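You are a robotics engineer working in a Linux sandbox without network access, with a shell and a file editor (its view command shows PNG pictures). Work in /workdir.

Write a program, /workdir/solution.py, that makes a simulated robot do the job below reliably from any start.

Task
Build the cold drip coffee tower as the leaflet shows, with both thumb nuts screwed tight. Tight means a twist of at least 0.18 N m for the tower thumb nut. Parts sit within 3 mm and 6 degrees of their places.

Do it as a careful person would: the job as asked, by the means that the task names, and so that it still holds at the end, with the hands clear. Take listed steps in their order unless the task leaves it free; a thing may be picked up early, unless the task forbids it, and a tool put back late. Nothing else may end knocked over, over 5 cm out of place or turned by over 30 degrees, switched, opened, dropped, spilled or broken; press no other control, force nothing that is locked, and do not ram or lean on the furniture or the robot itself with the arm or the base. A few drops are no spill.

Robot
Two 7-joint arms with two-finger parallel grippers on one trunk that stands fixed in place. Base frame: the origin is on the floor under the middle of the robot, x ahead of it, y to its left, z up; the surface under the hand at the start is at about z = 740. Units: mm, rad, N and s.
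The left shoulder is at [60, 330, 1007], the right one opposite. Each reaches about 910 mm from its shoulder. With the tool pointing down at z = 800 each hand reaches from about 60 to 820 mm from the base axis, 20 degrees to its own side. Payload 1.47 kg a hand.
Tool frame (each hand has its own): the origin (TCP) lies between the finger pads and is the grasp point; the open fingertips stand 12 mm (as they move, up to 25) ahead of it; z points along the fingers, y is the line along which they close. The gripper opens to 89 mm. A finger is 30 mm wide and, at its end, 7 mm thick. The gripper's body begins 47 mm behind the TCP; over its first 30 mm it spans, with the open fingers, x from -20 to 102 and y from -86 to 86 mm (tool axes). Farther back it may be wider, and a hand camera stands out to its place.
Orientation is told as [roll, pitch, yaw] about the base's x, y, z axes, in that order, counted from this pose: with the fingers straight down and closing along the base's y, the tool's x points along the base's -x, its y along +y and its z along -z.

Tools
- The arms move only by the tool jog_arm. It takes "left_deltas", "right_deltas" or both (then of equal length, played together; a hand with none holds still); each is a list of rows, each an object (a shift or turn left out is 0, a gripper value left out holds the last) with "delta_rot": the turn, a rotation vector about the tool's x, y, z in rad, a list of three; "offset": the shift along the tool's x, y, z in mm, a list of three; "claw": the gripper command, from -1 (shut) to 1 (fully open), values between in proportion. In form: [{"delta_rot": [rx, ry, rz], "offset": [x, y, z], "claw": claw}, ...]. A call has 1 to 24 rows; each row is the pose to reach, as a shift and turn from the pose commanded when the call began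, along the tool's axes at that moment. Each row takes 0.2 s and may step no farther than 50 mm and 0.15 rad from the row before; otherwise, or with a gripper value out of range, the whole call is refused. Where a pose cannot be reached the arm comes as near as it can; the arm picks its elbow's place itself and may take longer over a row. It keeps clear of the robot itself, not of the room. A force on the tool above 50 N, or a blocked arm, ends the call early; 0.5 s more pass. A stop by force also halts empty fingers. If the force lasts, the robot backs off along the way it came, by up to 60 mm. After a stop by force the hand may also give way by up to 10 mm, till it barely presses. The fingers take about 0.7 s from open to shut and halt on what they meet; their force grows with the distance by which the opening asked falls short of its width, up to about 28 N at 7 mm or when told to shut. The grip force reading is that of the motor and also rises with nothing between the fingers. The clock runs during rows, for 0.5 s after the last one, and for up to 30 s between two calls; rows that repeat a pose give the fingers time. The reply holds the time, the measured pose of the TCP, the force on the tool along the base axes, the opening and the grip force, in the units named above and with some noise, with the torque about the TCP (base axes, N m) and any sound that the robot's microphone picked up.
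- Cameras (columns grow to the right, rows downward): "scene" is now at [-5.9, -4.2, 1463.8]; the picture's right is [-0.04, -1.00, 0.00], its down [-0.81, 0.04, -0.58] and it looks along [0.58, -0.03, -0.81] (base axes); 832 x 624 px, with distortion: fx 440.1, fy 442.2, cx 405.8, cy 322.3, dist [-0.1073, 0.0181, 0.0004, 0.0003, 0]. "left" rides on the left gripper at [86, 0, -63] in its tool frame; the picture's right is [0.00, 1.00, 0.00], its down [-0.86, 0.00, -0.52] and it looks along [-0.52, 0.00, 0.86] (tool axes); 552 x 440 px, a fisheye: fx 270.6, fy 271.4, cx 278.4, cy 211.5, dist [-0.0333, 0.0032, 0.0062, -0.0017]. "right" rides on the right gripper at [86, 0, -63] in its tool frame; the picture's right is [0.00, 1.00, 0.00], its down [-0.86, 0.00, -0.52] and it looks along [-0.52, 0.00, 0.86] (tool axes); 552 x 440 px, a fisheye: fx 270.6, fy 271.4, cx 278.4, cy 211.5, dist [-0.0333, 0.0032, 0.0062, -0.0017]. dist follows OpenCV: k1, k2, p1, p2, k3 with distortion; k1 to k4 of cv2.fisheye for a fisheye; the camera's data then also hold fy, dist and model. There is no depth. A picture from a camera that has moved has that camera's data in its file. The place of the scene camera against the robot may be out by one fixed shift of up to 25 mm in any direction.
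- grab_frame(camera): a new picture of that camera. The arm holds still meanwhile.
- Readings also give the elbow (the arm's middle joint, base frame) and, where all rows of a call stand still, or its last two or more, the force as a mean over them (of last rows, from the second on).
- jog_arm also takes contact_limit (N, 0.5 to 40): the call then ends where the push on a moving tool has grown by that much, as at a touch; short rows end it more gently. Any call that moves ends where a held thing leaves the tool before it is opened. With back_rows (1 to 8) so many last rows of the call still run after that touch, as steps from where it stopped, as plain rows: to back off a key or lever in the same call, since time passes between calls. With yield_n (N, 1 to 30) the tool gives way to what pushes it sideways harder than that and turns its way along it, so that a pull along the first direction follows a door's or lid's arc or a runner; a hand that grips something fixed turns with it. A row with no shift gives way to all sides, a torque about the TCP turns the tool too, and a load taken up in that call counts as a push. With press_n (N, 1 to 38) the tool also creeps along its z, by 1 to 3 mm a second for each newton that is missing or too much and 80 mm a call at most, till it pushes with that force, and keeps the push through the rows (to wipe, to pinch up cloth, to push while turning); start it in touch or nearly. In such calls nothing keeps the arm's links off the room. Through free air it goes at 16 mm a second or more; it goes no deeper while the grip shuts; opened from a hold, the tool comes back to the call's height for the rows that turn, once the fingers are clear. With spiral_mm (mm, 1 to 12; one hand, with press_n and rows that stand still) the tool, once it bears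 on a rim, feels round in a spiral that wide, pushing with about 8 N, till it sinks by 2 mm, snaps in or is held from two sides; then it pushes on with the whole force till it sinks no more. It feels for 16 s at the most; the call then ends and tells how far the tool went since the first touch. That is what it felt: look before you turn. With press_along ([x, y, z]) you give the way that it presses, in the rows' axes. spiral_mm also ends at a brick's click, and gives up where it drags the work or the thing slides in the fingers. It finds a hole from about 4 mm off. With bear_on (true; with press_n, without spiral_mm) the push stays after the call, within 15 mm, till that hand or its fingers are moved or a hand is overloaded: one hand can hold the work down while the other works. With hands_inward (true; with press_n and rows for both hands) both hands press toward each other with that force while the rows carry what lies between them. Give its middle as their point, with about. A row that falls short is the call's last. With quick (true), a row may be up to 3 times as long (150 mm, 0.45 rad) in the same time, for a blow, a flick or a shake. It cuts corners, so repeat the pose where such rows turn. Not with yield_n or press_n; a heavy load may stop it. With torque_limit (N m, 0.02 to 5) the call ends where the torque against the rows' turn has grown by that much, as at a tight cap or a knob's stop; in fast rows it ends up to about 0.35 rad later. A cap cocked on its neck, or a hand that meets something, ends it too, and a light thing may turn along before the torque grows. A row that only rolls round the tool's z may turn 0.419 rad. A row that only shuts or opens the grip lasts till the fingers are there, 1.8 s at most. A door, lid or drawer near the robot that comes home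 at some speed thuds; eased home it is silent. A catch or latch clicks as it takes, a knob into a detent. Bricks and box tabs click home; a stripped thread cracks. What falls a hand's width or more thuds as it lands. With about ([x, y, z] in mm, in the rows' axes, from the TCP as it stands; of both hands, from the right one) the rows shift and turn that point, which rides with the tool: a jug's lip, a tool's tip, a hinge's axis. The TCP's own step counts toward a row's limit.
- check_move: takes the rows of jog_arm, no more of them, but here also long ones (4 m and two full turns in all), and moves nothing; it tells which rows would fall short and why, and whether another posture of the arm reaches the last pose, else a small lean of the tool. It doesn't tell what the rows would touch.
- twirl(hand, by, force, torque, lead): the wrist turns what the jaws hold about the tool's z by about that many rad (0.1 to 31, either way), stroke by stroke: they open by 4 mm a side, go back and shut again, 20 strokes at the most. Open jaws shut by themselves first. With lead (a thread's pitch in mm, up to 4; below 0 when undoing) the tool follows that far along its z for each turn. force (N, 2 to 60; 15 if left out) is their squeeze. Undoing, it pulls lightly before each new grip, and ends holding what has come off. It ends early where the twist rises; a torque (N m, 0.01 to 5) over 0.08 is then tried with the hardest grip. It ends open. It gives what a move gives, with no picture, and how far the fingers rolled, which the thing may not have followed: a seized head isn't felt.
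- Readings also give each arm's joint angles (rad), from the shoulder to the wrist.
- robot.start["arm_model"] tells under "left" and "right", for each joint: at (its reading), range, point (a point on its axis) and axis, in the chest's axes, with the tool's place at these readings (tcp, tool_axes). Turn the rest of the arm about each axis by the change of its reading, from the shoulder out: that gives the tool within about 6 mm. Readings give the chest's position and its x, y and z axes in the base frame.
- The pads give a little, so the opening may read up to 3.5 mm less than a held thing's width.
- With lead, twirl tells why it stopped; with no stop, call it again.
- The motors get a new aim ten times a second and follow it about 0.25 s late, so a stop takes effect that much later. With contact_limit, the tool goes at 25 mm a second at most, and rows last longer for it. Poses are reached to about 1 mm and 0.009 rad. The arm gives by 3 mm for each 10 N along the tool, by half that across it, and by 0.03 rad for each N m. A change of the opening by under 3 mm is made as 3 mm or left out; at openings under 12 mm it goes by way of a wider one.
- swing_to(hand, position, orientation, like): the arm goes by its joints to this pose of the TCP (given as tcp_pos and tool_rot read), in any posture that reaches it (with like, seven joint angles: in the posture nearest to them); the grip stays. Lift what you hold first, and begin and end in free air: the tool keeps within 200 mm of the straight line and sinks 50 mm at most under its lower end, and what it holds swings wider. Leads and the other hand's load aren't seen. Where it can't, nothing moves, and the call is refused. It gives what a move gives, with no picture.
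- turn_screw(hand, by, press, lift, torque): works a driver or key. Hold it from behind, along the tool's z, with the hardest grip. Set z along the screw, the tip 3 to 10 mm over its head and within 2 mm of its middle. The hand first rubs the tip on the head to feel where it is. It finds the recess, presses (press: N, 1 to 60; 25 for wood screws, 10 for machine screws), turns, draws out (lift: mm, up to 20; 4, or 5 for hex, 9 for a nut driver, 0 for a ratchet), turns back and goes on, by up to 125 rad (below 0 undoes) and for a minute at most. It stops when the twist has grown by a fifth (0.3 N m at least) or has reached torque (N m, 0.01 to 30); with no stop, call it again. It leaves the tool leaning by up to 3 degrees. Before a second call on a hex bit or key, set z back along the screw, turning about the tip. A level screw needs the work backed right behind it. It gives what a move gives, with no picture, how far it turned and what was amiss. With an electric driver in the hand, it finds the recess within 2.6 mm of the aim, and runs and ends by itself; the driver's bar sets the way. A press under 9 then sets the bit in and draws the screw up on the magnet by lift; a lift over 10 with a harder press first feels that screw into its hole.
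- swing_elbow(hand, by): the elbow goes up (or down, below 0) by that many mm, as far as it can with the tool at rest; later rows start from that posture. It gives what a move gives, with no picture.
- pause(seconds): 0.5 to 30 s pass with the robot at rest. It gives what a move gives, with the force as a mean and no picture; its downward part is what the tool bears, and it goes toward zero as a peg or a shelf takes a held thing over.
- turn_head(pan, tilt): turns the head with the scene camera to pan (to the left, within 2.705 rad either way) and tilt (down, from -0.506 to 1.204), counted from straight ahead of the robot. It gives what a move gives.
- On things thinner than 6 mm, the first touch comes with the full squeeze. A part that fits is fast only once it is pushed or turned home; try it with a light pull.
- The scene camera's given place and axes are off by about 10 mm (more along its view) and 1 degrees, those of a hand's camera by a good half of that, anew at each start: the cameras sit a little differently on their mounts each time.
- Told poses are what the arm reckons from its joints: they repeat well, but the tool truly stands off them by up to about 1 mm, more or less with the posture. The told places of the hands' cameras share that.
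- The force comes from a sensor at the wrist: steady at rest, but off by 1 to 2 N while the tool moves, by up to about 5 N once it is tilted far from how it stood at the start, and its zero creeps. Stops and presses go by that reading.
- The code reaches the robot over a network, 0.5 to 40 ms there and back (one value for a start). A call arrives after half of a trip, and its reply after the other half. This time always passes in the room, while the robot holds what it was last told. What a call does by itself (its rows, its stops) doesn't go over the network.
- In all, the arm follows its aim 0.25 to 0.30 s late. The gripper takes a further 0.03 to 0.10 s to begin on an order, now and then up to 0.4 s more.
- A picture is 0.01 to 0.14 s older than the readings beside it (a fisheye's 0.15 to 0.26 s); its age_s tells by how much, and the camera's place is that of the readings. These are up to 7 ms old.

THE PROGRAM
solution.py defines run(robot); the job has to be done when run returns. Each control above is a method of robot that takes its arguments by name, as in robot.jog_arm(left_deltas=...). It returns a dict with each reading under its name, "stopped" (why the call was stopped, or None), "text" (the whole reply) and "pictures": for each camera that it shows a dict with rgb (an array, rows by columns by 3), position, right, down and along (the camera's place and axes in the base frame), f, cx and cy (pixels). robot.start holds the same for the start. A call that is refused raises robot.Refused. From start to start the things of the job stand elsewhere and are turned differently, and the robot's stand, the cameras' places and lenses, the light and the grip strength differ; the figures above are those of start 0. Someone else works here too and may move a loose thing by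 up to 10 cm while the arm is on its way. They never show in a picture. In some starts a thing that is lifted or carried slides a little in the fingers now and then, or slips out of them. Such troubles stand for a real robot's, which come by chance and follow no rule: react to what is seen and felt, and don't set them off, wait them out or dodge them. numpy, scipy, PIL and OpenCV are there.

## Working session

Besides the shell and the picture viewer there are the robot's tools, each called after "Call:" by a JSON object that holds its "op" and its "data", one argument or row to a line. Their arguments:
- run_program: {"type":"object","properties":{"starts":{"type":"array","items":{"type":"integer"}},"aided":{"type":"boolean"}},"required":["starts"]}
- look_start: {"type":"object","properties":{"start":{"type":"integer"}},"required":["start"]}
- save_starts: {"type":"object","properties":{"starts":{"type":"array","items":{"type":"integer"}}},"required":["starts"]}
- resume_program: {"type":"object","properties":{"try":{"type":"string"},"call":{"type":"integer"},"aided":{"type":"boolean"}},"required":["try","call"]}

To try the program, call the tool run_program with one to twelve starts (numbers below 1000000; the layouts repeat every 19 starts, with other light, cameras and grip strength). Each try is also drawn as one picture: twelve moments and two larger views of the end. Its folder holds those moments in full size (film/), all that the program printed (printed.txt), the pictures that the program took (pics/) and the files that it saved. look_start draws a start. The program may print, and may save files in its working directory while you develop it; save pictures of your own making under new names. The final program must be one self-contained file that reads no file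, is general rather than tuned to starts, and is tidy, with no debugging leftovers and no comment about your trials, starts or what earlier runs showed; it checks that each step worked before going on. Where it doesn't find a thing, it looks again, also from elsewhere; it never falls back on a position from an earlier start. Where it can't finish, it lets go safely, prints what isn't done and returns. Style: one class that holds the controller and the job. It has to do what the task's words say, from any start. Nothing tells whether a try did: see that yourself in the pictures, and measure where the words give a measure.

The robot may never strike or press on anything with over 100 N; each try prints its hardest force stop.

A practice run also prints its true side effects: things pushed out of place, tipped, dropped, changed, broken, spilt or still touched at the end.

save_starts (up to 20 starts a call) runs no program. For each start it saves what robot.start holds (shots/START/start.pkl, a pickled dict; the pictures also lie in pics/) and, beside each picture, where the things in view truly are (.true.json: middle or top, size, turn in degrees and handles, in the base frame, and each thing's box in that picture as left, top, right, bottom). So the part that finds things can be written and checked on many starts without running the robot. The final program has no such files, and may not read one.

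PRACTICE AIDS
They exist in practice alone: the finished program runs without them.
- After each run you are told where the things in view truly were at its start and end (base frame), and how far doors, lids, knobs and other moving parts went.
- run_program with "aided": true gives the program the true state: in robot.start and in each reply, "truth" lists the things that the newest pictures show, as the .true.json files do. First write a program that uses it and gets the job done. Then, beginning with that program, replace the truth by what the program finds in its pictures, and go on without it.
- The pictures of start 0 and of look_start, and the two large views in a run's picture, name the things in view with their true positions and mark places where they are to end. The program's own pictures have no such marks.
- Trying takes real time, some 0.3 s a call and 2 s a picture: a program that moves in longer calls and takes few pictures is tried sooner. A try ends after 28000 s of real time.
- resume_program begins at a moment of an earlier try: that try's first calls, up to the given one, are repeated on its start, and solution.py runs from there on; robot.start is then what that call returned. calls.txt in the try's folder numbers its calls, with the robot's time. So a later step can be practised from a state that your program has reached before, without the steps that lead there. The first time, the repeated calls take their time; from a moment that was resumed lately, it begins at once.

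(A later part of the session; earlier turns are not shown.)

```bash
cd /workdir && cat src/10_geom.py src/20_camera.py src/30_fit.py
```

```text
    # ------------------------------------------------------------------ solids

    @staticmethod
    def turn(vector):
        return Rotation.from_rotvec(vector).as_matrix()

    @classmethod
    def least_turn(cls, a, b):
        """The least turn that takes the direction a to the direction b."""
        axis = np.cross(a, b)
        return cls.turn(axis * np.arctan2(np.linalg.norm(axis), np.dot(a, b)) / (np.linalg.norm(axis) + 1e-12))

    @staticmethod
    def thing(kind, p, R):
        return Record(kind=kind, solids=SHAPES[kind].solids, p=np.array(p, float), R=np.array(R, float), score=0.0,
                      sided=kind not in REVERSIBLE)

    @classmethod
    def copy(cls, thing):
        return cls.thing(thing.kind, thing.p, thing.R)

    @classmethod
    def flipped(cls, thing):
        """A copy of a thing, turned end over end in its place."""
        return cls.thing(thing.kind, 2 * cls.middle(thing) - thing.p, thing.R * [-1, 1, -1])

    @classmethod
    def flip(cls, thing):
        flipped = cls.flipped(thing)
        thing.p, thing.R = flipped.p, flipped.R

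    @staticmethod
    def yaw(thing):
        return np.arctan2(thing.R[1, 0], thing.R[0, 0])

    @staticmethod
    def tilt(thing):
        """How many degrees a thing is from upright."""
        return np.degrees(np.arccos(np.clip(thing.R[2, 2], -1, 1)))

    @staticmethod
    def middle(thing):
        return thing.p + thing.R[:, 2] * SHAPES[thing.kind].height / 2

    @staticmethod
    def fingertip(opening):
        """How far the fingertips stand ahead of the TCP."""
        return np.sqrt(55 ** 2 - (opening / 2 - 8.1) ** 2) - 29.2

    @classmethod
    def gripper(cls, opening):
        """The hand as boxes in the tool frame."""
        tip, gap = cls.fingertip(opening), opening / 2
        solids = [box(-24, 33, -53, 53, -80, -47), box(-34, 37, -52, 52, -150, -80), box(-40, 40, -42, 52, -200, -150),
                  box(-58, -34, -17, 17, -121, -83), box(75, 111, -14, 14, -99, -66)]
        solids += [box(x, x + 10, -7, 7, z - 18, z) for x, z in zip((37, 47, 57, 67), (-108, -102, -95, -89))]
        for s in (-1, 1):
            solids += [box(-15, 15, s * gap, s * (gap + 7), tip - 10, tip),
                       box(-15, 15, s * gap, s * (gap + 13), tip - 44, tip - 10),
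                       box(-16, 16, s * min(gap, 16 + 0.3 * gap), s * (gap + 19), -47, tip - 43),
                       box(-8, 8, s * (gap + 10), s * (gap + 32), tip - 70, tip - 54),
                       box(-8, 8, s * (gap + 10), s * (gap + 45), tip - 95, tip - 68)]
        return np.array(solids)

    @staticmethod
    def gather(bodies):
        """Centres, axes, half sizes and roundness of all solids of these bodies, in the base frame."""
        if not bodies:
            return np.zeros((0, 3)), np.zeros((0, 3, 3)), np.zeros((0, 3)), np.zeros(0, bool)
        solids = np.vstack([b.solids for b in bodies])
        return (np.vstack([b.solids[:, :3] @ b.R.T + b.p for b in bodies]),
                np.vstack([np.broadcast_to(b.R, (len(b.solids), 3, 3)) for b in bodies]), solids[:, 3:6], solids[:, 6] > 0)

    @classmethod
    def distance(cls, points, bodies, beyond=60.0):
        """Signed distance of points from the nearest of the bodies, capped at beyond."""
        flat = points.reshape(-1, 3)
        best = np.full(len(flat), beyond)
        low, high = flat.min(0), flat.max(0)
        for centre, axes, half, is_round in zip(*cls.gather(bodies)):
            extent = np.abs(axes) @ half + beyond
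            if (centre + extent < low).any() or (centre - extent > high).any():
                continue
            near = np.flatnonzero((np.abs(flat - centre) < extent).all(1))
            q = np.abs((flat[near] - centre) @ axes)
            q = np.c_[np.hypot(q[:, 0], q[:, 1]), q[:, 2]] - half[1:] if is_round else q - half
            best[near] = np.minimum(best[near], np.linalg.norm(np.maximum(q, 0), axis=1) + np.minimum(q.max(1), 0))
        return best.reshape(points.shape[:-1])

    @classmethod
    def hidden(cls, eye, points, bodies, grow):
        """Which points lie behind one of the bodies, each grown by that much, as seen from the eye."""
        centre, axes, half, is_round = cls.gather(bodies)
        if not len(points) or not len(centre):
            return np.zeros(len(points), bool)
        ray = points.mean(0) - eye
        along = np.clip((centre - eye) @ ray / (ray @ ray), 0, 1)
        spread = np.linalg.norm(points - points.mean(0), axis=1).max() + abs(grow)
        near = np.linalg.norm(eye + along[:, None] * ray - centre, axis=1) < np.linalg.norm(half, axis=1) + spread
        axes, half, is_round = axes[near], half[near, None] + grow, is_round[near, None]
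        o = (eye - centre[near])[:, None] @ axes
        d = (points - eye) @ axes + 1e-9
        first, second = (-half - o) / d, (half - o) / d
        enter, leave = np.minimum(first, second).max(2), np.maximum(first, second).min(2)
        a, b = (d[..., :2] ** 2).sum(2), (o * d)[..., :2].sum(2)
        root = np.sqrt(np.maximum(b * b - a * ((o[..., :2] ** 2).sum(2) - half[..., 0] ** 2), 0))
        enter = np.where(is_round, np.maximum(enter, (-b - root) / a), enter)
        leave = np.where(is_round, np.minimum(leave, (-b + root) / a), leave)
        return ((enter < leave) & (enter < 1) & (leave > 0)).any(0)

    @classmethod
    def skin(cls, solids, step):
        """Points about that far apart on the surfaces of solids."""
        points = []
        for *centre, hx, hy, hz, is_round in solids:
            x, y, z = (np.linspace(-h, h, int(np.ceil(2 * h / step)) + 1) for h in (hx, hy, hz))
            if is_round:
                angle = np.linspace(0, 2 * np.pi, max(8, int(2 * np.pi * hx / step)), endpoint=False)
                grid = np.array([(hx * np.cos(a), hx * np.sin(a), h) for a in angle for h in z])
            else:
                grid = np.array(list(itertools.product(x, y, z)))
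                grid = grid[np.isclose(np.abs(grid), [hx, hy, hz]).any(1)]
            points.append(grid + centre)
        points = np.vstack(points)
        return points[cls.distance(points, [Record(solids=solids, p=np.zeros(3), R=np.eye(3))]) > -1]

    @classmethod
    def outline(cls, thing, eye, step):
        """Points and tangents along those edges and flanks of a thing that it shows to the eye."""
        local = thing.R.T @ (eye - thing.p)
        lines, rims = [], list(SHAPES[thing.kind].holes)
        for *centre, hx, hy, hz, is_round in thing.solids:
            centre, half = np.array(centre), np.array([hx, hy, hz])
            if is_round:
                if hx > 4:
                    rims += [(centre[0], centre[2] + s * hz, hx) for s in (-1, 1)]
                x, y = local[:2] - centre[:2]
                if np.hypot(x, y) > 1.2 * hx:
                    for a in np.arctan2(y, x) + np.array([-1, 1]) * np.arccos(hx / np.hypot(x, y)):
                        lines.append((centre + [hx * np.cos(a), hx * np.sin(a), 0], UP, hz))
            else:
                for axis, s, t in itertools.product(range(3), (-1, 1), (-1, 1)):
                    lines.append((centre + half * np.roll([0, s, t], axis), np.eye(3)[axis], half[axis]))
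        points, tangents = [], []
        for centre, direction, half in lines:
            n = max(1, int(2 * half / step))
            points.append(centre + np.outer((np.arange(n) + 0.5) / n * 2 - 1, direction) * max(half - 1.5, 0))
            tangents.append(np.tile(direction, (n, 1)))
        for x, z, radius in rims:
            a = np.linspace(0, 2 * np.pi, max(12, int(2 * np.pi * radius / step)), endpoint=False)
            points.append(np.c_[x + radius * np.cos(a), radius * np.sin(a), np.full(len(a), z)])
            tangents.append(np.c_[-np.sin(a), np.cos(a), 0 * a])
        points, tangents = np.vstack(points) @ thing.R.T + thing.p, np.vstack(tangents) @ thing.R.T
        shown = ~cls.hidden(eye, points, [thing], -0.2)
        return points[shown], tangents[shown]

    # ------------------------------------------------------------------ cameras

    def view(self, hand, picture, opening):
        """A hand camera's picture with all that is needed to measure in it."""
        told = Rotation.from_matrix([picture["right"], picture["down"], picture["along"]]).as_matrix()
        tool = told.T @ CAMERA_AXES
        fingers = Record(solids=self.gripper(opening)[[0] + list(range(9, 19))], R=tool,
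                         p=np.array(picture["position"]) - tool @ CAMERA_PLACE)
        view = Record(hand=hand, opening=opening, rgb=np.asarray(picture["rgb"], np.uint8), told=told, fingers=fingers,
                      told_eye=np.array(picture["position"], float), dist=picture["dist"], colours=None, carried=[],
                      focal=np.array([picture["f"], picture["fy"]]), centre=np.array([picture["cx"], picture["cy"]]))
        view.smooth = cv2.GaussianBlur(view.rgb.astype(np.float32), (0, 0), 0.6)
        view.grain = self.edge_field(cv2.GaussianBlur(np.log(view.smooth + 30) @ CONTRAST, (0, 0), 0.7), 3.0)
        self.aim(view, self.mount[hand])
        return view

    def aim(self, view, mount):
        """Sets the camera's true place and axes: the told ones, corrected by how it sits on its mount."""
        view.eye = view.told_eye + view.told.T @ mount[3:]
        view.axes = self.turn(mount[:3]) @ view.told

    @staticmethod
    def lens(view, angle):
        k, a = view.dist, angle * angle
        return 1 + a * (k[0] + a * (k[1] + a * (k[2] + a * k[3])))

    def project(self, view, points):
        local = (points - view.eye.astype(points.dtype)) @ view.axes.T.astype(points.dtype)
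        radius = np.hypot(local[..., 0], local[..., 1]) + 1e-6
        angle = np.minimum(np.arctan2(radius, local[..., 2]), 1.4)
        return local[..., :2] * (angle * self.lens(view, angle) / radius)[..., None] * view.focal + view.centre

    def rays(self, view, pixels):
        """Unit directions through pixels, in the camera's axes."""
        flat = (pixels - view.centre) / view.focal
        angle = radius = np.linalg.norm(flat, axis=-1, keepdims=True) + 1e-9
        for _ in range(6):
            angle = radius / self.lens(view, angle)
        return np.concatenate([flat * np.sin(angle) / radius, np.cos(angle)], -1)

    @staticmethod
    def sample(image, pixels):
        """The image's values at pixels given as rows by columns by two; zero outside it."""
        pixels = pixels.astype(np.float32)
        if image.ndim == 2 or image.shape[2] <= 4:
            return cv2.remap(image, pixels, None, cv2.INTER_LINEAR)
        return np.dstack([cv2.remap(image[..., i:i + 4], pixels, None, cv2.INTER_LINEAR) for i in range(0, image.shape[2], 4)])

    @staticmethod
    def in_picture(view, pixels):
        size = np.array(view.rgb.shape[1::-1])
        return (pixels > 5).all(-1) & (pixels < size - 6).all(-1) & (np.linalg.norm(pixels - size / 2, axis=-1) < 0.485 * size[0])

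    def free_pixels(self, view):
        """One where the picture shows the room, zero where it shows the hand or nothing."""
        rows, columns = view.rgb.shape[:2]
        pixels = np.stack(np.meshgrid(np.arange(1.5, columns, 4), np.arange(1.5, rows, 4)), -1)
        far = view.eye + 400 * self.rays(view, pixels).reshape(-1, 3) @ view.axes
        free = self.in_picture(view, pixels) & ~self.hidden(view.eye, far, [view.fingers], 4.0).reshape(pixels.shape[:2])
        return cv2.resize(free.astype(np.float32), (columns, rows), interpolation=cv2.INTER_NEAREST)

    @staticmethod
    def edge_field(image, faint):
        """Edge direction as a doubled angle's cosine and sine, fading to zero on edges weaker than faint."""
        gx, gy = (cv2.Sobel(image, cv2.CV_32F, *order, scale=1 / 8) for order in ((1, 0), (0, 1)))
        xx, yy, xy = (gx * gx).sum(2), (gy * gy).sum(2), (gx * gy).sum(2)
        return np.dstack([xx - yy, 2 * xy]) / (xx + yy + faint ** 2)[..., None]

    def colours(self, view):
        """For each pixel the chance of each named colour, and a last channel for the pixel being usable, in 255ths."""
        if view.colours is None:
            log = np.log(view.smooth + 8)
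            tone = np.dstack([log[..., 0] - log[..., 1], log[..., 1] - log[..., 2], log[..., 1]])
            free = self.free_pixels(view)
            x, y = np.meshgrid(np.arange(320, 760, 4.0), np.arange(-560, 460, 4.0))
            pixels = self.project(view, np.dstack([x, y, np.full_like(x, self.table)]))
            top = self.sample(tone, pixels)[self.sample(free, pixels) > 0.99]
            warm = top[(top[:, 0] > 0.03) & (top[:, 0] < 0.3) & (top[:, 1] > 0.13) & (top[:, 1] < 0.6)]
            tone -= np.median(warm if len(warm) > 100 else tone[free > 0], axis=0)
            chances = np.zeros(tone.shape[:2] + (len(COLOURS),), np.float32)
            for i, stretches in enumerate(COLOURS.values()):
                for start, end, spread in np.float32(stretches):
                    span, offset = (end - start) / spread, (tone - start) / spread
                    offset -= np.clip(offset @ span / (span @ span), 0, 1)[..., None] * span
                    weight = 1 / (spread.prod() * (1 + np.linalg.norm(span) / 2.5))
                    chances[..., i] += weight * (1 + (offset ** 2).sum(2) / 8) ** -5.5
            chances *= (free / (chances.sum(2) + 0.3))[..., None]
            view.colours = np.uint8(255 * np.dstack([chances, free]) + 0.5)
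        return view.colours

    def normals(self, view, points, tangents):
        """The pixels of edge points and the unit normals of the edge there."""
        pixels = self.project(view, points)
        along = self.project(view, points + 0.1 * tangents) - pixels
        return pixels, along[:, ::-1] * [1, -1] / (np.linalg.norm(along, axis=1, keepdims=True) + 1e-9)

    def find_edges(self, image, pixels, normals, reach):
        """How far along its normal each pixel has an edge, and how much that edge is to be trusted."""
        steps = np.arange(-reach - 1, reach + 1.01, 0.5)
        line = pixels[:, None] + steps[:, None] * normals[:, None]
        beside = (normals[:, ::-1] * [1, -1])[:, None]
        profile = sum(self.sample(image, line + s * beside) for s in (-1, 0, 1)) / 3
        slope = np.linalg.norm(profile[:, 2:] - profile[:, :-2], axis=2)
        before, here, after, steps = slope[:, :-2], slope[:, 1:-1], slope[:, 2:], steps[2:-2]
        merit = ((here >= before) & (here > after)) * here / (here + 12) * np.exp(-0.5 * (steps / reach) ** 2)
        pick = np.arange(len(pixels)), merit.argmax(1)
        before, here, after = before[pick], here[pick], after[pick]
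        offset = steps[pick[1]] + np.clip(0.25 * (before - after) / np.minimum(before - 2 * here + after, -1e-6), -0.25, 0.25)
        return offset, (merit[pick] > 0) * here ** 2 / (here ** 2 + 6.0 ** 2)

    def calibrate(self, hand, views):
        """Finds how a camera sits on its mount from features that its views share and from the open fingertips."""
        sift, found = cv2.SIFT_create(1500, contrastThreshold=0.015), []
        for view in views:
            rows, columns = np.indices(view.rgb.shape[:2])
            mask = self.in_picture(view, np.dstack([columns, rows])) & ((rows < 225) | ((rows < 330) & (abs(columns - view.centre[0]) < 75)))
            keys, marks = sift.detectAndCompute(cv2.cvtColor(view.rgb, cv2.COLOR_RGB2GRAY), mask.astype(np.uint8))
            found.append((self.rays(view, np.array([key.pt for key in keys]) - 0.25), marks))
        pairs = [(i, j, found[i][0][a.queryIdx], found[j][0][a.trainIdx])
                 for i, j in itertools.combinations(range(len(views)), 2)
                 for a, b in cv2.BFMatcher().knnMatch(found[i][1], found[j][1], k=2) if a.distance < 0.75 * b.distance]
        first, second, ray_a, ray_b = map(np.array, zip(*pairs))
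        told_eyes, told = np.array([v.told_eye for v in views]), np.array([v.told for v in views])

        def mismatch(mount):
            eyes, axes = told_eyes + mount[3:] @ told, self.turn(mount[:3]) @ told
            a, b = (ray_a[:, None] @ axes[first])[:, 0], (ray_b[:, None] @ axes[second])[:, 0]
            between = eyes[second] - eyes[first]
            scale = np.sqrt((np.cross(a, between) ** 2 + np.cross(b, between) ** 2).sum(1))
            return np.r_[(np.cross(a, b) * between).sum(1) / scale * views[0].focal[0], mount[:3] / 0.03, mount[3:] / 15]

        view = views[0]
        still = Record(smooth=np.median([v.smooth for v in views], axis=0), grain=np.mean([v.grain for v in views], axis=0))
        points, tangents = self.finger_edges(view, pads=True)
        shifts = np.mgrid[-14:15, -14:15, -26:27:2].reshape(3, -1).T
        pixels = self.project(view, np.float32(points - (shifts @ view.told)[:, None]))
        mount = np.r_[0, 0, 0, shifts[self.alignment(still, pixels, self.normals(view, points, tangents)[1]).sum(1).argmax()]]
        points, tangents = self.finger_edges(view, pads=False)
        for reach, scale in ((4, 2.0), (4, 1.0), (3, 0.5), (2, 0.5)):
            self.aim(view, mount)
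            pixels, normals = self.normals(view, points, tangents)
            offset, trust = self.find_edges(still.smooth, pixels, normals, reach)

            def errors(trial):
                self.aim(view, trial)
                miss = trust * (((self.project(view, points) - pixels) * normals).sum(1) - offset)
                return np.r_[mismatch(trial), np.tile(miss / (reach / 2), 12)]

            mount = least_squares(errors, mount, loss="cauchy", f_scale=scale, x_scale=[0.003] * 3 + [1] * 3).x
        self.mount[hand] = mount
        for view in views:
            self.aim(view, mount)
        eyes, axes = np.array([v.eye for v in views]), np.array([v.axes for v in views])
        a, b, between = (ray_a[:, None] @ axes[first])[:, 0], (ray_b[:, None] @ axes[second])[:, 0], eyes[second] - eyes[first]
        across = np.cross(a, b)
        depth = (np.cross(between, b) * across).sum(1) / ((across ** 2).sum(1) + 1e-9)
        self.features = np.vstack([self.features, (eyes[first] + a * depth[:, None])[np.abs(mismatch(mount)[:-6]) < 1.5]])

    def finger_edges(self, view, pads):
        """Points and tangents along the outer edge and the end of each finger, and with pads also around its pad."""
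        tip, gap = self.fingertip(view.opening), view.opening / 2
        edges = []
        for s in (-1, 1):
            edges += [((15, s * (gap + 7.6), tip - z), (0, 0, 1)) for z in np.linspace(2, 8, 7)]
            edges += [((15, s * (gap + y), tip - 1.8), (0, 1, 0)) for y in np.linspace(3, 6, 7)]
            edges += [((x, s * gap, tip - 1.8), (1, 0, 0)) for x in np.linspace(-11, 11, 7 * pads)]
            edges += [((-15, s * gap, tip - z), (0, 0, 1)) for z in np.linspace(6, 30, 7 * pads)]
        points, tangents = np.array(edges).transpose(1, 0, 2) @ view.fingers.R.T
        return points + view.fingers.p, tangents

    # ------------------------------------------------------------------ measuring things

    def seen_edges(self, view, things, others, step):
        """Those outline points of things that the picture should show, with their pixels and normals."""
        points, tangents = map(np.vstack, zip(*[self.outline(thing, view.eye, step) for thing in things]))
        keep = self.in_picture(view, self.project(view, points))
        keep[keep] = ~self.hidden(view.eye, points[keep], [view.fingers], 1.0)
        keep[keep] = ~self.hidden(view.eye, points[keep], list(others) + view.carried + (things if len(things) > 1 else []), -0.3)
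        return (points[keep], *self.normals(view, points[keep], tangents[keep]))

    def best_views(self, thing, views, count):
        """The views that show a thing largest and nearest their middle."""
        def worth(view):
            local = view.axes @ (self.middle(thing) - view.eye)
            pixel = self.project(view, self.middle(thing)[None])
            clear = self.in_picture(view, pixel)[0] and not self.hidden(view.eye, self.middle(thing)[None], [view.fingers], 0.0)[0]
            return clear * (0.5 + local[2] / np.linalg.norm(local)) / np.linalg.norm(local)
        return [view for view in sorted(views, key=worth, reverse=True)[:count] if worth(view) > 0]

    def alignment(self, view, pixels, normals):
        """From one where the picture's edges at rows of pixels have these normals, to minus one where they run across."""
        x, y = normals.T
        return (self.sample(view.grain, pixels) * np.c_[x * x - y * y, 2 * x * y]).sum(2)

    def support(self, things, views, others=()):
        """How well edges in the pictures follow the outlines of things, from zero to one, and on how many points."""
        agreement = []
        for view in views:
            points, pixels, normals = self.seen_edges(view, things, others, 4.0)
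            if len(points):
                offset, trust = self.find_edges(view.smooth, pixels, normals, 2)
                agreement.append(trust * np.exp(-offset ** 2 / 0.8) * (1 + self.alignment(view, pixels[None], normals)[0]) / 2)
        count = sum(map(len, agreement))
        return (np.concatenate(agreement).mean() if count else 0.0), count

    def fit(self, things, views, spread, reaches, others=(), frame=np.eye(3)):
        """Moves things as one body until their outlines lie on edges of the pictures.

        spread: how far they are likely to be off, as a turn and a shift along the axes of frame.
        reaches: how many pixels away edges are looked for in each round.
        """
        total, stiffness = np.zeros(6), np.diag(1 / np.square(spread))
        for reach in reaches:
            pivot, slopes, offsets, trusts = self.middle(things[0]), [], [], []
            for view in views:
                points, pixels, normals = self.seen_edges(view, things, others, 3.0 if reach < 3 else 5.0)
                if len(points):
                    offset, trust = self.find_edges(view.smooth, pixels, normals, reach)
                    push = np.stack([((self.project(view, points + 0.1 * axis) - pixels) * normals).sum(1) / 0.1 for axis in frame.T], 1)
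                    slopes.append(np.c_[np.cross((points - pivot) @ frame, push), push])
                    offsets.append(offset)
                    trusts.append(trust)
            if not slopes:
                return
            slopes, offsets, trusts, step = np.vstack(slopes), np.concatenate(offsets), np.concatenate(trusts), np.zeros(6)
            for scale in np.array([1.0, 0.5, 0.3, 0.3]) * reach:
                weighted = slopes.T * trusts / (1 + ((offsets - slopes @ step) / scale) ** 2) / scale ** 2 / 4
                step = np.linalg.solve(weighted @ slopes + stiffness, weighted @ offsets - stiffness @ total)
            total += step
            turn = self.turn(frame @ step[:3])
            for thing in things:
                thing.p, thing.R = turn @ (thing.p - pivot) + pivot + frame @ step[3:], turn @ thing.R
```

```bash
cd /workdir && cat src/40_arm.py src/50_plan.py
```

```text
    # ------------------------------------------------------------------ poses and joints

    @staticmethod
    def axes(poses):
        """Tool axes of poses. The camera looks toward yaw, and a positive tilt leans the fingers that way too."""
        return Rotation.from_euler("ZXY", np.asarray(poses)[..., [3, 5, 4]] * [1, 1, -1]).as_matrix() @ TOOL_DOWN

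    def bearing(self, hand, points):
        offset = points[..., :2] - self.arms[hand].points[0, :2]
        return np.arctan2(offset[..., 1], offset[..., 0])

    def pose_of(self, hand, p, R):
        """Poses from places and axes, with the yaw counted so that turning between two of them avoids the wrist's stop."""
        yaw, roll, pitch = Rotation.from_matrix(R @ TOOL_DOWN).as_euler("ZXY").T
        yaw = self.bearing(hand, p) + (yaw - self.bearing(hand, p)) % (2 * np.pi)
        return np.concatenate([p, np.stack([yaw, -pitch, roll], -1)], -1)

    def pose(self, hand):
        """The measured pose of a hand."""
        R = Rotation.from_euler("xyz", self.reading[hand + "_tool_rot"]).as_matrix() @ TOOL_DOWN
        return self.pose_of(hand, np.array(self.reading[hand + "_tcp_pos"], float), R)

    def sided(self, hand, pose):
        """A pose given for the left hand and above the table, for this hand."""
        x, y, z, yaw, tilt, roll = pose
        return np.array([x, y * SIDE[hand], self.table + z, np.pi + (yaw - np.pi) * SIDE[hand], tilt, roll])

    @staticmethod
    def raised(poses, by):
        return poses + np.multiply.outer(by, [0, 0, 1, 0, 0, 0])

    @staticmethod
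    def between(path, step, angle):
        """Poses along straight lines through the poses of a path, without its first."""
        poses = []
        for a, b in zip(path, path[1:]):
            count = max(1, int(np.ceil(max(np.linalg.norm((b - a)[:3]) / step, np.linalg.norm((b - a)[3:]) / angle))))
            poses += [a + (b - a) * (i + 1) / count for i in range(count)]
        return np.array(poses)

    @staticmethod
    def arm_model(model, chest):
        axes = np.array(model["axis"], float)
        return Record(at=np.array(model["at"]), limits=np.array(model["range"]).T, points=np.add(model["point"], chest),
                      axes=axes / np.linalg.norm(axes, axis=1, keepdims=True), tcp=np.add(model["tcp"], chest),
                      R=Rotation.from_matrix(np.transpose(model["tool_axes"])).as_matrix())

    def forward(self, hand, joints):
        """For rows of joint angles the tool's place and axes, and the places and axes of the joints."""
        arm, points, axes = self.arms[hand], [], []
        R, shift = np.tile(np.eye(3), (len(joints), 1, 1)), np.zeros((len(joints), 3))
        for point, axis, angles in zip(arm.points, arm.axes, (joints - arm.at).T):
            points.append(R @ point + shift)
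            axes.append(R @ axis)
            R = R @ self.turn(np.outer(angles, axis))
            shift = points[-1] - R @ point
        return R @ arm.tcp + shift, R @ arm.R, np.stack(points, 1), np.stack(axes, 1)

    def inverse(self, hand, poses):
        """Joint angles for poses, with the elbow up, and whether they reach these poses."""
        arm, wanted = self.arms[hand], self.axes(poses)
        joints = np.tile([0, 0.3, 0, 1.7, 0, 1.1, 0], (len(poses), 1))
        joints[:, 0] = self.bearing(hand, poses) * arm.axes[0, 2]
        for i in range(32):
            p, R, points, axes = self.forward(hand, joints)
            error = np.c_[(poses[:, :3] - p) / 300, Rotation.from_matrix(wanted @ R.transpose(0, 2, 1)).as_rotvec()]
            jacobian = np.concatenate([np.cross(axes, p[:, None] - points) / 300, axes], 2)
            drift = -joints * [0, 0, 0.5, 0, 0.1, 0, 0] * (i < 24)
            rest = error - (drift[:, None] @ jacobian)[:, 0]
            step = drift + (jacobian @ np.linalg.solve(jacobian.transpose(0, 2, 1) @ jacobian + 1e-3 * np.eye(6), rest[..., None]))[..., 0]
            joints += step * 0.4 / np.maximum(np.abs(step).max(1, keepdims=True), 0.4)
            joints[:, 6] = (joints[:, 6] + np.pi) % (2 * np.pi) - np.pi
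            joints[:, :6] = np.clip(joints[:, :6], arm.limits[0, :6] + 0.08, arm.limits[1, :6] - 0.08)
        return joints, np.linalg.norm(error, axis=1) < 0.003

    def strain(self, hand, poses, bodies):
        """How awkward poses are for an arm; infinite where its wrist could flip over or its links come near the bodies."""
        joints, reached = self.inverse(hand, poses)
        points = self.forward(hand, joints)[2]
        elbow, wrist, flange = points[:, 3], points[:, 5], poses[:, :3] - 200 * self.axes(poses)[:, :, 2]
        links = np.stack([elbow + (wrist - elbow) * share for share in (0.4, 0.6, 0.8, 1)] + [(wrist + flange) / 2], 1)
        stretch = np.linalg.norm(wrist - self.arms[hand].points[1], axis=1)
        bent = (joints[:, 5] > 0.25) & (np.abs(joints[:, 4]) < 1.75) & (np.abs(joints[:, 6]) < 2.9)
        fine = reached & bent & (self.gap(links, bodies, 80.0).min(1) > 62) & (stretch < LONGEST_STRETCH)
        strain = (np.maximum(np.abs(joints[:, 6]) - 1.5, 0) ** 2 / 2 + np.maximum(0.5 - joints[:, 5], 0) * 2
                  + np.abs(joints[:, 4]) * 0.3 + np.abs(joints[:, 2]) + np.maximum(stretch - LONGEST_STRETCH + 20, 0) / 25)
        return np.where(fine, strain, np.inf)

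    # ------------------------------------------------------------------ room to move

    def gap(self, points, bodies, beyond):
        """Distance of points from the bodies, the table, the clutter and the walls that may stand beside the table."""
        gap = np.minimum(self.distance(points, bodies, beyond), points[..., 2] - self.table)
        if self.top is not None:
            for edge in self.top[np.abs(self.top[:, 1]) > 0.95]:
                gap = np.minimum(gap, 95 - points[..., :2] @ edge[:2] - edge[2])
        if self.clutter is not None:
            index = (points - CLUTTER_LOW - self.table * UP).reshape(-1, 3).T / CLUTTER_STEP
            gap = np.minimum(gap, ndimage.map_coordinates(self.clutter, index, order=1, mode="nearest").reshape(gap.shape) - 3)
        return gap

    def room(self, poses, opening, bodies, load=None):
        """For each pose the room to spare around the fingertips and the load, the fingers, and the rest of the hand."""
        opening = round(opening)
        if opening not in self.skins:
            solids = self.gripper(opening)
            self.skins[opening] = np.vstack([self.skin(solids[:9], 9.0), self.skin(solids[9:], 6.0)])
        points = self.skins[opening]
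        zone = np.digitize(self.fingertip(opening) - points[:, 2], [11, 48])
        if load is not None:
            carried = self.skin(load.thing.solids, 9.0) @ load.R.T + load.p
            points, zone = np.vstack([points, carried]), np.r_[zone, np.zeros(len(carried))]
        gap = self.gap(points @ self.axes(poses).transpose(0, 2, 1) + poses[:, None, :3], bodies, 20.0)
        return np.stack([gap[:, zone == i].min(1) - margin for i, margin in enumerate((1.2, 3.0, 4.0))], 1)

    def obstacles(self, hand, but=None):
        """The known things and the other hand, as it stands when parked."""
        park = self.sided(self.other(hand), PARK)
        parked = Record(solids=np.array([box(-70, 120, -95, 95, -420, 20)]), p=park[:3], R=self.axes(park))
        return self.others(but) + [parked]

    @staticmethod
    def other(hand):
        return "right" if hand == "left" else "left"

    def route(self, hand, start, end, opening, bodies, load=None, ceiling=np.inf):
        """The lowest free way between two poses as the list of its corners, without the start; or None."""
        def lifted(pose, height, pull):
            bearing = self.bearing(hand, pose)
            return np.r_[pose[:2] - pull * np.array([np.cos(bearing), np.sin(bearing)]), max(height, pose[2]), pose[3:]]

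        heights = [0] + [h for h in self.table + np.arange(130, 411, 35) if min(start[2], end[2]) < h <= ceiling]
        for pulls, height in itertools.product(((0, 0), (0, 70), (70, 0), (70, 70), (150, 150)), heights):
            path = [start, lifted(start, height, pulls[0]), lifted(end, height, pulls[1]), end]
            across = np.vstack([path[1], self.between(path[1:3], 20, 0.14)])
            if (self.room(across, opening, bodies, load).min() > 12
                    and self.room(self.between(path[:2], 15, 1), opening, bodies, load).min() > -1
                    and self.room(self.between(path[2:], 15, 1), opening, bodies, load).min() > -1
                    and np.isfinite(self.strain(hand, self.between(path, 40, 0.3)[1:], bodies)).all()):
                return [b for a, b in zip(path, path[1:]) if np.abs(a - b).max() > 1e-6] or [end]
        return None

    # ------------------------------------------------------------------ moving

    def rows(self, origin, poses):
        R = self.axes(origin)
        turns = Rotation.from_matrix(R.T @ self.axes(poses)).as_rotvec()
        return [{"offset": offset.tolist(), "delta_rot": turn.tolist()} for offset, turn in zip((poses[:, :3] - origin[:3]) @ R, turns)]

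    def can_follow(self, hand, path):
        """Asks the robot whether the arm would get through the corners of a path from where it is."""
        start = self.pose(hand)
        try:
            reply = self.robot.check_move(**{hand + "_deltas": self.rows(start, self.between([start] + path, 1000, 1.0))})
        except self.robot.Refused:
            return False
        return "would fall short" not in reply["text"]

    def note(self, reply):
        """Takes a reply's readings over, and moves what is held along with the tool."""
        self.reading = reply
        if self.load is not None:
            pose = self.pose(self.load.hand)
            self.load.thing.p, self.load.thing.R = pose[:3] + self.axes(pose) @ self.load.p, self.axes(pose) @ self.load.R

    def width(self, hand):
        return self.reading[hand + "_grip_width"]

    def go(self, hand, path, step=40.0, touch=None):
        """Moves a hand through the corners of a path. With touch it stops at that force, and tells whether it did."""
        origin, poses = self.pose(hand), []
        for leg in zip([origin] + path, path):
            leg = np.array(leg)
            leg[0, 3] += 2 * np.pi * np.trunc((leg[1, 3] - leg[0, 3]) / 6.1)
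            poses += list(self.between(leg, step, 0.13)) + [leg[1]]
        for chunk in np.array_split(poses, -(-len(poses) // 24)):
            self.note(self.robot.jog_arm(**{hand + "_deltas": self.rows(origin, chunk)}, **({"contact_limit": touch} if touch else {})))
            if self.load is not None and not self.holds():
                raise Trouble(f"the {self.load.thing.kind} slipped out of the fingers")
            if self.reading["stopped"]:
                if touch:
                    return True
                raise Trouble(f"a move was stopped: {self.reading['stopped']}")
            origin, reached = chunk[-1], self.pose(hand)
            if np.linalg.norm((reached - origin)[:3]) > 10 or Rotation.from_matrix(self.axes(reached).T @ self.axes(origin)).magnitude() > 0.08:
                raise Trouble(f"the {hand} arm fell short of a pose")
        return False

    def lift(self, hand, by, step=25.0, touch=None):
        return self.go(hand, [self.raised(self.pose(hand), by)], step, touch)

    def set_fingers(self, hand, opening):
        row = {"claw": min(2 * opening / FULLY_OPEN - 1, 1.0)}
        self.note(self.robot.jog_arm(**{hand + "_deltas": [row, row]}))

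    def holds(self):
        """Whether the fingers still stand at the width of their load."""
        return -4.0 < self.width(self.load.hand) - self.load.width < 2.5

    def way(self, hand, end):
        """The corners of a free way on which a hand can take its load to a pose."""
        path = self.route(hand, self.pose(hand), end, self.width(hand), self.obstacles(hand), self.load)
        if path is None:
            raise Trouble(f"there is no free way for the {hand} hand")
        return path

    def low_way(self, hand, end):
        """Like way, but with the load kept low until it is near the end, so that it would not fall far."""
        here, bodies = self.pose(hand), self.obstacles(hand)
        length = np.linalg.norm((end - here)[:2])
        for height, near in itertools.product(self.table + np.arange(95, 411, 35), (130, 180)):
            turn = end + (here - end) * near / max(length, near)
            turn[2] = max(height, here[2])
            if length > near + 30 and turn[2] < end[2] - 30:
                first = self.route(hand, here, turn, self.width(hand), bodies, self.load, height)
                second = first and self.route(hand, turn, end, self.width(hand), bodies, self.load)
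                if second:
                    return first + second
        return self.way(hand, end)

    def swing(self, hand, pose):
        """Takes an arm to a pose in free air by its joints, into the posture that the planning assumes."""
        angles = Rotation.from_matrix(self.axes(pose) @ TOOL_DOWN).as_euler("xyz")
        joints = self.inverse(hand, pose[None])[0][0]
        self.note(self.robot.swing_to(hand=hand, position=pose[:3].tolist(), orientation=angles.tolist(), like=joints.tolist()))

    def park(self, hand):
        park = self.sided(hand, PARK)
        if np.abs(self.pose(hand) - park).max() > 3:
            self.go(hand, self.way(hand, park))
            self.swing(hand, park)

    def look(self, hand):
        view = self.view(hand, self.robot.grab_frame(camera=hand)["pictures"][hand], self.width(hand))
        view.carried = [self.copy(self.load.thing)] if self.load else []
        return view

    # ------------------------------------------------------------------ planning

    def grasps(self, kind):
        """Ways to hold a part: its place and axes in the tool frame, and how much worse than the best that way is."""
        radius, z0, z1 = SHAPES[kind].band
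        tip, grasps = self.fingertip(2 * radius), []
        shifts = (0,) if SHAPES[kind].solids[0, 6] else (0, 15, -15, 30, -30, 50, -50, 70, -70)
        for tilt in np.radians((0, 12, -12, 24, -24, 35, -35, 45, -45, 55, -55)):
            R = self.axes([0, 0, 0, 0, tilt, 0]).T
            for across in (10, 4, -3, -6) if tilt else (0,):
                lowest = z0 + 2.2 + (15 - across) * abs(np.sin(tilt))
                heights = {max(lowest, z1 - depth) for depth in ((20, 38) if z1 - z0 > 14 else (14, 5))}
                for height, shift in itertools.product(heights, shifts):
                    touching = min(z1 - height, (15 + across) / (abs(np.sin(tilt)) + 1e-6))
                    if touching > 0.28 * min(z1 - z0, 14):
                        penalty = 4 * abs(tilt) + 0.5 * (tilt < 0) + 10 / touching + 0.03 * (abs(shift) + abs(across) + z1 - height)
                        p = np.array([across * np.sign(tilt), 0, tip]) - R @ [shift, 0, height]
                        grasps.append(Record(p=p, R=R, tilt=tilt, width=2 * radius, penalty=penalty))
        return sorted(grasps, key=lambda grasp: grasp.penalty)
< truncated lines 257-278 >
...spins(thing)[::7])
            poses = poses[np.abs(poses[:, 4]) < STEEPEST]
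            return len(poses) and self.room(poses, grasp.width, []).min(1).max() > 0
        return filter(clear, grasps)

    def spins(self, thing):
        """The turns about its own axis at which a thing can be taken."""
        if not thing.solids[0, 6]:
            return np.array([0, np.pi])
        if abs(thing.R[2, 2]) < 0.98:
            level = np.arctan2(thing.R[2, 1], thing.R[2, 0])
            return level + np.add.outer([0, np.pi], [0, -0.1, 0.1, -0.25, 0.25, -0.45, 0.45]).ravel()
        return np.arange(0, 2 * np.pi, np.pi / 16)

    def holding(self, hand, grasp, thing, spins):
        """Poses of the tool that hold a thing with this grasp, at each of the spins."""
        R = thing.R @ self.turn(np.outer(spins, UP)) @ grasp.R.T
        return self.pose_of(hand, thing.p - R @ grasp.p, R)

    def rate(self, hand, poses, rise, checks):
        """What it costs to come down that far onto poses; infinite where the arm or the hand has no room.

        checks: pairs of an opening and the bodies that the hand has to clear with it.
        """
        wrists = poses[:, :3] - 270 * self.axes(poses)[:, :, 2]
        fine = np.linalg.norm(wrists - self.arms[hand].points[1], axis=1) < LONGEST_STRETCH + 110
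        fine &= np.abs(poses[:, 4]) < STEEPEST
        cost, spare = np.zeros(len(poses)), np.full((len(poses), 3), np.inf)
        for i, (height, (opening, bodies)) in enumerate(itertools.product(np.arange(0, rise, 13.0), checks)):
            if fine.any():
                spare[fine] = np.minimum(spare[fine], self.room(self.raised(poses[fine], height), opening, bodies))
                fine &= spare.min(1) > 0
            if fine.any() and i == 0:
                cost[fine] = self.strain(hand, np.vstack([poses[fine], self.raised(poses[fine], rise)]), bodies).reshape(2, -1).max(0)
                fine &= np.isfinite(cost)
        return np.where(fine, cost + 0.12 * np.maximum(8 - spare, 0).sum(1), np.inf)

    def takes(self, hand, grasp, part):
        """The poses that take a part with a grasp, and their costs, for each way up that it may have and each opening."""
        bodies, spins = self.obstacles(hand, part), self.spins(part)
        for stance, (extra, slack) in itertools.product([self.copy(part)] + [self.flipped(part)] * (not part.sided), ((0, 18), (1, 9))):
            poses, opening = self.holding(hand, grasp, stance, spins), min(grasp.width + slack, FULLY_OPEN)
            cost = extra + 0.3 * np.abs(poses[:, 5]) + self.rate(hand, poses, HOVER, [(grasp.width, bodies), (opening, bodies + [part])])
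            if np.isfinite(cost).any():
                yield Record(stance=stance, opening=opening, spins=spins, poses=poses, cost=cost)

    def usable(self, grasps, part):
        """Those of the grasps with which a hand can take a part from where it is."""
        return (grasp for grasp in grasps if any(any(self.takes(hand, grasp, part)) for hand in SIDE))

    def plan(self, parts, seat, grasps=None):
        """The best way to take one of the parts to a seat with one grasp, or None."""
        queue, order, rise = [], itertools.count(), seat.entry - seat.p[2] + GAP

        def expand(hand, grasp):
            bodies = self.obstacles(hand, parts[0] if len(parts) == 1 else None)
            places = self.holding(hand, grasp, seat, self.spins(seat))
            placing = self.rate(hand, places, rise, [(grasp.width, bodies), (min(grasp.width + RELEASE, FULLY_OPEN), bodies + [seat])])
            for part in parts if np.isfinite(placing).any() else ():
                for take in self.takes(hand, grasp, part):
                    yaws = take.poses[:, 3, None]
                    cost = take.cost[:, None] + placing + 0.1 * np.abs(yaws - places[:, 3])
                    for _ in range(3):
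                        i, j = np.unravel_index(cost.argmin(), cost.shape)
                        if np.isfinite(cost[i, j]):
                            heapq.heappush(queue, (grasp.penalty + cost[i, j] - (self.lowest(part) > self.table + 5), next(order), Record(
                                hand=hand, grasp=grasp, part=part, stance=take.stance, spin=take.spins[i], opening=take.opening,
                                pick=take.poses[i], place=places[j], rise=rise)))
                        cost[(np.abs(yaws - yaws[i]) < 0.5) & (np.abs(places[:, 3] - places[j, 3]) < 0.5)] = np.inf

        for grasp, hand in itertools.product(self.grasps(seat.kind) if grasps is None else grasps, SIDE):
            if not (seat.kind == "nut" and seat.holder and grasp.tilt):
                heapq.heappush(queue, (grasp.penalty + 1.5, next(order), (hand, grasp)))
        tests = 0
        while queue and tests < 25:
            entry = heapq.heappop(queue)[2]
            if isinstance(entry, tuple):
                expand(*entry)
            elif self.workable(entry):
                return entry
            else:
                tests += 1
        return None

    def workable(self, plan):
        """Whether there are free ways to a plan's part and on to its seat, and the arm gets along them."""
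        hand, hover = plan.hand, self.raised(plan.pick, HOVER)
        load = Record(thing=plan.part, p=plan.grasp.p, R=plan.grasp.R)
        there = self.route(hand, self.pose(hand), hover, self.width(hand), self.obstacles(hand))
        on = there and self.route(hand, hover, self.raised(plan.place, plan.rise), plan.grasp.width, self.obstacles(hand, plan.part), load)
        return bool(on) and self.can_follow(hand, there + [plan.pick, hover] + on + [plan.place])

    def seat(self, kind, foot, along):
        """A part's place in the tower, with the thing that takes it and the height at which it enters."""
        base = self.tower[0]
        holder = base if kind in ON_RODS else [thing for thing in self.tower if thing.kind not in ("post", "nut")][-1]
        seat = self.thing(kind, holder.p + holder.R @ [along, 0, 0], base.R)
        seat.p[2] = self.table + foot + THREAD_LENGTH * (kind == "nut")
        seat.holder, seat.foot, seat.along = holder, foot, along
        seat.entry = self.table + ROD_TOP if kind in ON_RODS else seat.p[2] + SHAPES[kind].plug
        return seat

    def free_spots(self, part, keep_off=()):
        """Places on the table at which a part can be set down, roomy ones near it and near the middle first."""
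        is_round = part.solids[0, 6]
        bodies = self.others(part) + list(keep_off)
        tower = Record(solids=np.array([box(-120, 120, -75, 75, 0, 50)]), p=self.tower[0].p, R=self.tower[0].R)
        grid = np.array(list(itertools.product(range(280, 661, 20), range(-560, 561, 20), [0] if is_round else np.arange(6) * np.pi / 6)))
        reach = np.multiply.outer([0] if is_round else [-65, -30, 0, 30, 65], np.c_[np.cos(grid[:, 2]), np.sin(grid[:, 2])])
        points = np.pad(grid[:, :2] + reach, ((0, 0), (0, 0), (0, 1)), constant_values=self.table + 8)
        room = self.distance(points, bodies + [tower], 110.0).min(0) - SHAPES[part.kind].band[0]
        room = np.minimum(room, 2 * self.gap(points + 60 * UP, [], 60.0).min(0) - 50)
        room[~self.over_table(points.reshape(-1, 3), 60).reshape(points.shape[:2]).all(0)] = 0
        cost = 0.3 * np.linalg.norm(grid[:, :2] - [440, 0.4 * part.p[1]], axis=1) - 3 * np.minimum(room, 55)
        cost[room < 22] = np.inf
        for _ in range(12):
            x, y, yaw = best = grid[cost.argmin()]
            if np.isfinite(cost.min()):
                spot = self.thing(part.kind, [x, y, self.table], self.turn(UP * yaw))
                spot.holder, spot.entry = None, self.table + HOVER - GAP
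                yield spot
            cost[np.linalg.norm((grid - best) * [1, 1, 100], axis=1) < 70] = np.inf

    def leaning(self, part, spots, tilt):
        """Seats in which a part touches the table at that tilt in degrees, at each of the spots and facing all ways."""
        for spot, yaw in itertools.product(spots, np.pi / 4 * np.array([2, 6, 3, 5, 1, 7, 4, 0])):
            seat = self.rest_pose(part.kind, tilt, yaw)
            seat.p += spot.p
            seat.holder, seat.entry, seat.spot = None, seat.p[2] + HOVER - GAP, spot
            if self.parting(seat, self.others(part)) > 18:
                yield seat

    def plan_from(self, stand, part, seat):
        """The plan that would take a part to a seat if it stood like that."""
        pose = part.p, part.R
        part.p, part.R = stand.p, stand.R
        plan = self.plan([part], seat)
        part.p, part.R = pose
        return plan

    def plan_righting(self, part):
        """A plan and a seat with which a fallen part comes to stand, or else to lie where that is easier; or None."""
        all_grasps, spots = self.makeshift_grasps(part), list(itertools.islice(self.free_spots(part), 5))
        for tilt in LEANS.get(part.kind, (90,)) + (self.tilt(part),) * int(self.tilt(part) > 120):
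            seats = list(self.leaning(part, spots, tilt))
            grasps = seats and list(itertools.islice(self.usable(self.off_table(all_grasps, seats[0]), part), 30))
            for seat in seats:
                plan = self.plan([part], seat, grasps)
                if plan and (not 80 < tilt < 100 or self.plan_from(seat, part, seat.spot)):
                    return plan, seat
        return None

    def riders(self, plate):
        """The loose things that stand on a plate."""
        return [thing for thing in self.others(plate, *self.tower) if self.lowest(thing) > self.table + 4 and self.parting(thing, [plate]) < 4]

    def ready(self, part):
        """Whether a part may go straight to its seat. Which end of the beaker is open shows only once it stands."""
        return not (part.kind == "plate" and self.riders(part) or part.kind == "beaker" and self.tilt(part) > 10)

    def plan_rake(self, plate):
        """The hand and the ends of the longest free stroke that draws a far plate toward the robot by its far side, or None."""
        hand = min(SIDE, key=lambda hand: np.linalg.norm(plate.p - self.arms[hand].points[0]))
        outward = (plate.p - self.arms[hand].points[0]) * [1, 1, 0]
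        away, bodies = plate.R[:, 1] * np.sign(plate.R[:, 1] @ outward), self.obstacles(hand, plate)
        askew, tilts = np.array(list(itertools.product(np.linspace(-1, 1, 9), (0.25, -0.25, 0.4, -0.4, 0.6, -0.6)))).T
        R = self.axes(np.c_[np.zeros((len(tilts), 3)), np.arctan2(away[1], away[0]) + askew + np.pi * (tilts < 0), tilts, 0 * tilts])
        corner = np.r_[(plate.p + away * (SHAPES["plate"].band[0] + 17))[:2], self.table + 3]
        starts = self.pose_of(hand, corner - R[:, :, 0] * 15 * np.sign(tilts)[:, None] - R[:, :, 2] * self.fingertip(0), R)
        cost = np.abs(askew) + self.rate(hand, starts, HOVER, [(0, bodies + [plate])])
        plan, stroke = None, np.r_[away, 0, 0, 0]
        for length in range(10, 91, 10) if away @ outward > 450 else ():
            cost += self.rate(hand, starts - (length + 10) * stroke, HOVER, [(0, bodies)]) / 9
            if not np.isfinite(cost.min()) or self.parting(self.thing("plate", plate.p - length * away, plate.R), bodies) < 10:
                break
            plan = Record(hand=hand, start=starts[cost.argmin()], end=starts[cost.argmin()] - (length + 10) * stroke)
        return plan

    def shifted(self, things, place, yaw):
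        """Copies of things, moved along with the base to that place and yaw."""
        base = self.tower[0]
        turn = self.turn(UP * yaw) @ base.R.T
        return [self.thing(thing.kind, turn @ (thing.p - base.p) + np.r_[place[:2], base.p[2]], turn @ thing.R) for thing in things]

    def in_reach(self, base, margin=0.0):
        """Whether an upright tool gets onto both rods of a base, as it has to for the nuts."""
        rods = base.p + np.outer([-ROD_X, ROD_X], base.R[:, 0])
        reach = np.min([np.linalg.norm(rods[:, :2] - arm.points[0, :2], axis=1) for arm in self.arms.values()], 0)
        return reach.max() < NUT_REACH - margin

    def pulls(self):
        """Ways to bring the base within reach by one of its rods, short and unhindered ones first.

        The base may keep its yaw or swing in behind the rod like a trailer, so both need room.
        """
        base, pulls = self.tower[0], []
        yaw, outline = self.yaw(base), self.skin(base.solids[:1], 10.0)
        for along, angle in itertools.product((-ROD_X, ROD_X), np.radians(np.arange(-90, 91, 15))):
            direction, swept = self.turn(UP * (yaw + angle))[:, 0] * np.sign(along), []
            for length in range(20, 301, 20):
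                for turn in (0, angle - 2 * np.arctan(np.tan(angle / 2) * np.exp(-length / TRAIL))):
                    place = base.p + along * base.R[:, 0] + length * direction - along * self.turn(UP * (yaw + turn))[:, 0]
                    swept += self.shifted([base], place, yaw + turn)
                if all(self.in_reach(end, 12.0) for end in swept[-2:]):
                    points = np.vstack([outline @ body.R.T + body.p for body in swept])
                    blockers = [thing for thing in self.loose() if self.distance(points, [thing], 15.0).min() < 8]
                    if (self.over_table(points, 10).all() and self.gap(points + 25 * UP, [], 20.0).min() > 8
                            and all(SHAPES[thing.kind].band for thing in blockers)):
                        cost = length + 100 * abs(turn) + sum(250 + 200 * (thing.kind in ("nozzle", "plate")) for thing in blockers)
                        pulls.append(Record(cost=cost, along=along, shift=length * direction, swept=swept, blockers=blockers))
                    break
        return sorted(pulls, key=lambda pull: pull.cost)

    def plan_pull(self, pull):
        """The hand and the pose with which to take the rod for a pull, or None."""
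        rod, options = self.seat("post", SLAB, pull.along), []
        rise, spins = rod.entry - rod.p[2] - 20, self.spins(rod)
        for hand, grasp in itertools.product(SIDE, [grasp for grasp in self.grasps("post") if grasp.tilt > 0.55][:6]):
            poses = self.holding(hand, grasp, rod, spins)
            others = [body for body in self.obstacles(hand) if all(body is not thing for thing in self.tower + pull.blockers)]
            cost = grasp.penalty + self.rate(hand, poses, rise, [(38, others + self.tower)])
            for end in pull.swept[-2:]:
                cost += self.rate(hand, poses + np.r_[pull.shift, 0, 0, 0], rise, [(38, others + self.shifted(self.tower, end.p, self.yaw(end)))]) / 2
            for share in np.linspace(0, 1, len(pull.swept) // 2 + 1):
                cost[self.room(poses + np.r_[share * pull.shift, 0, 0, 0], 38, others).min(1) < 0] = np.inf
            options.append(Record(cost=cost.min(), hand=hand, pose=poses[cost.argmin()], rise=rise))
        best = min(options, key=lambda option: option.cost)
        return best if np.isfinite(best.cost) else None
```

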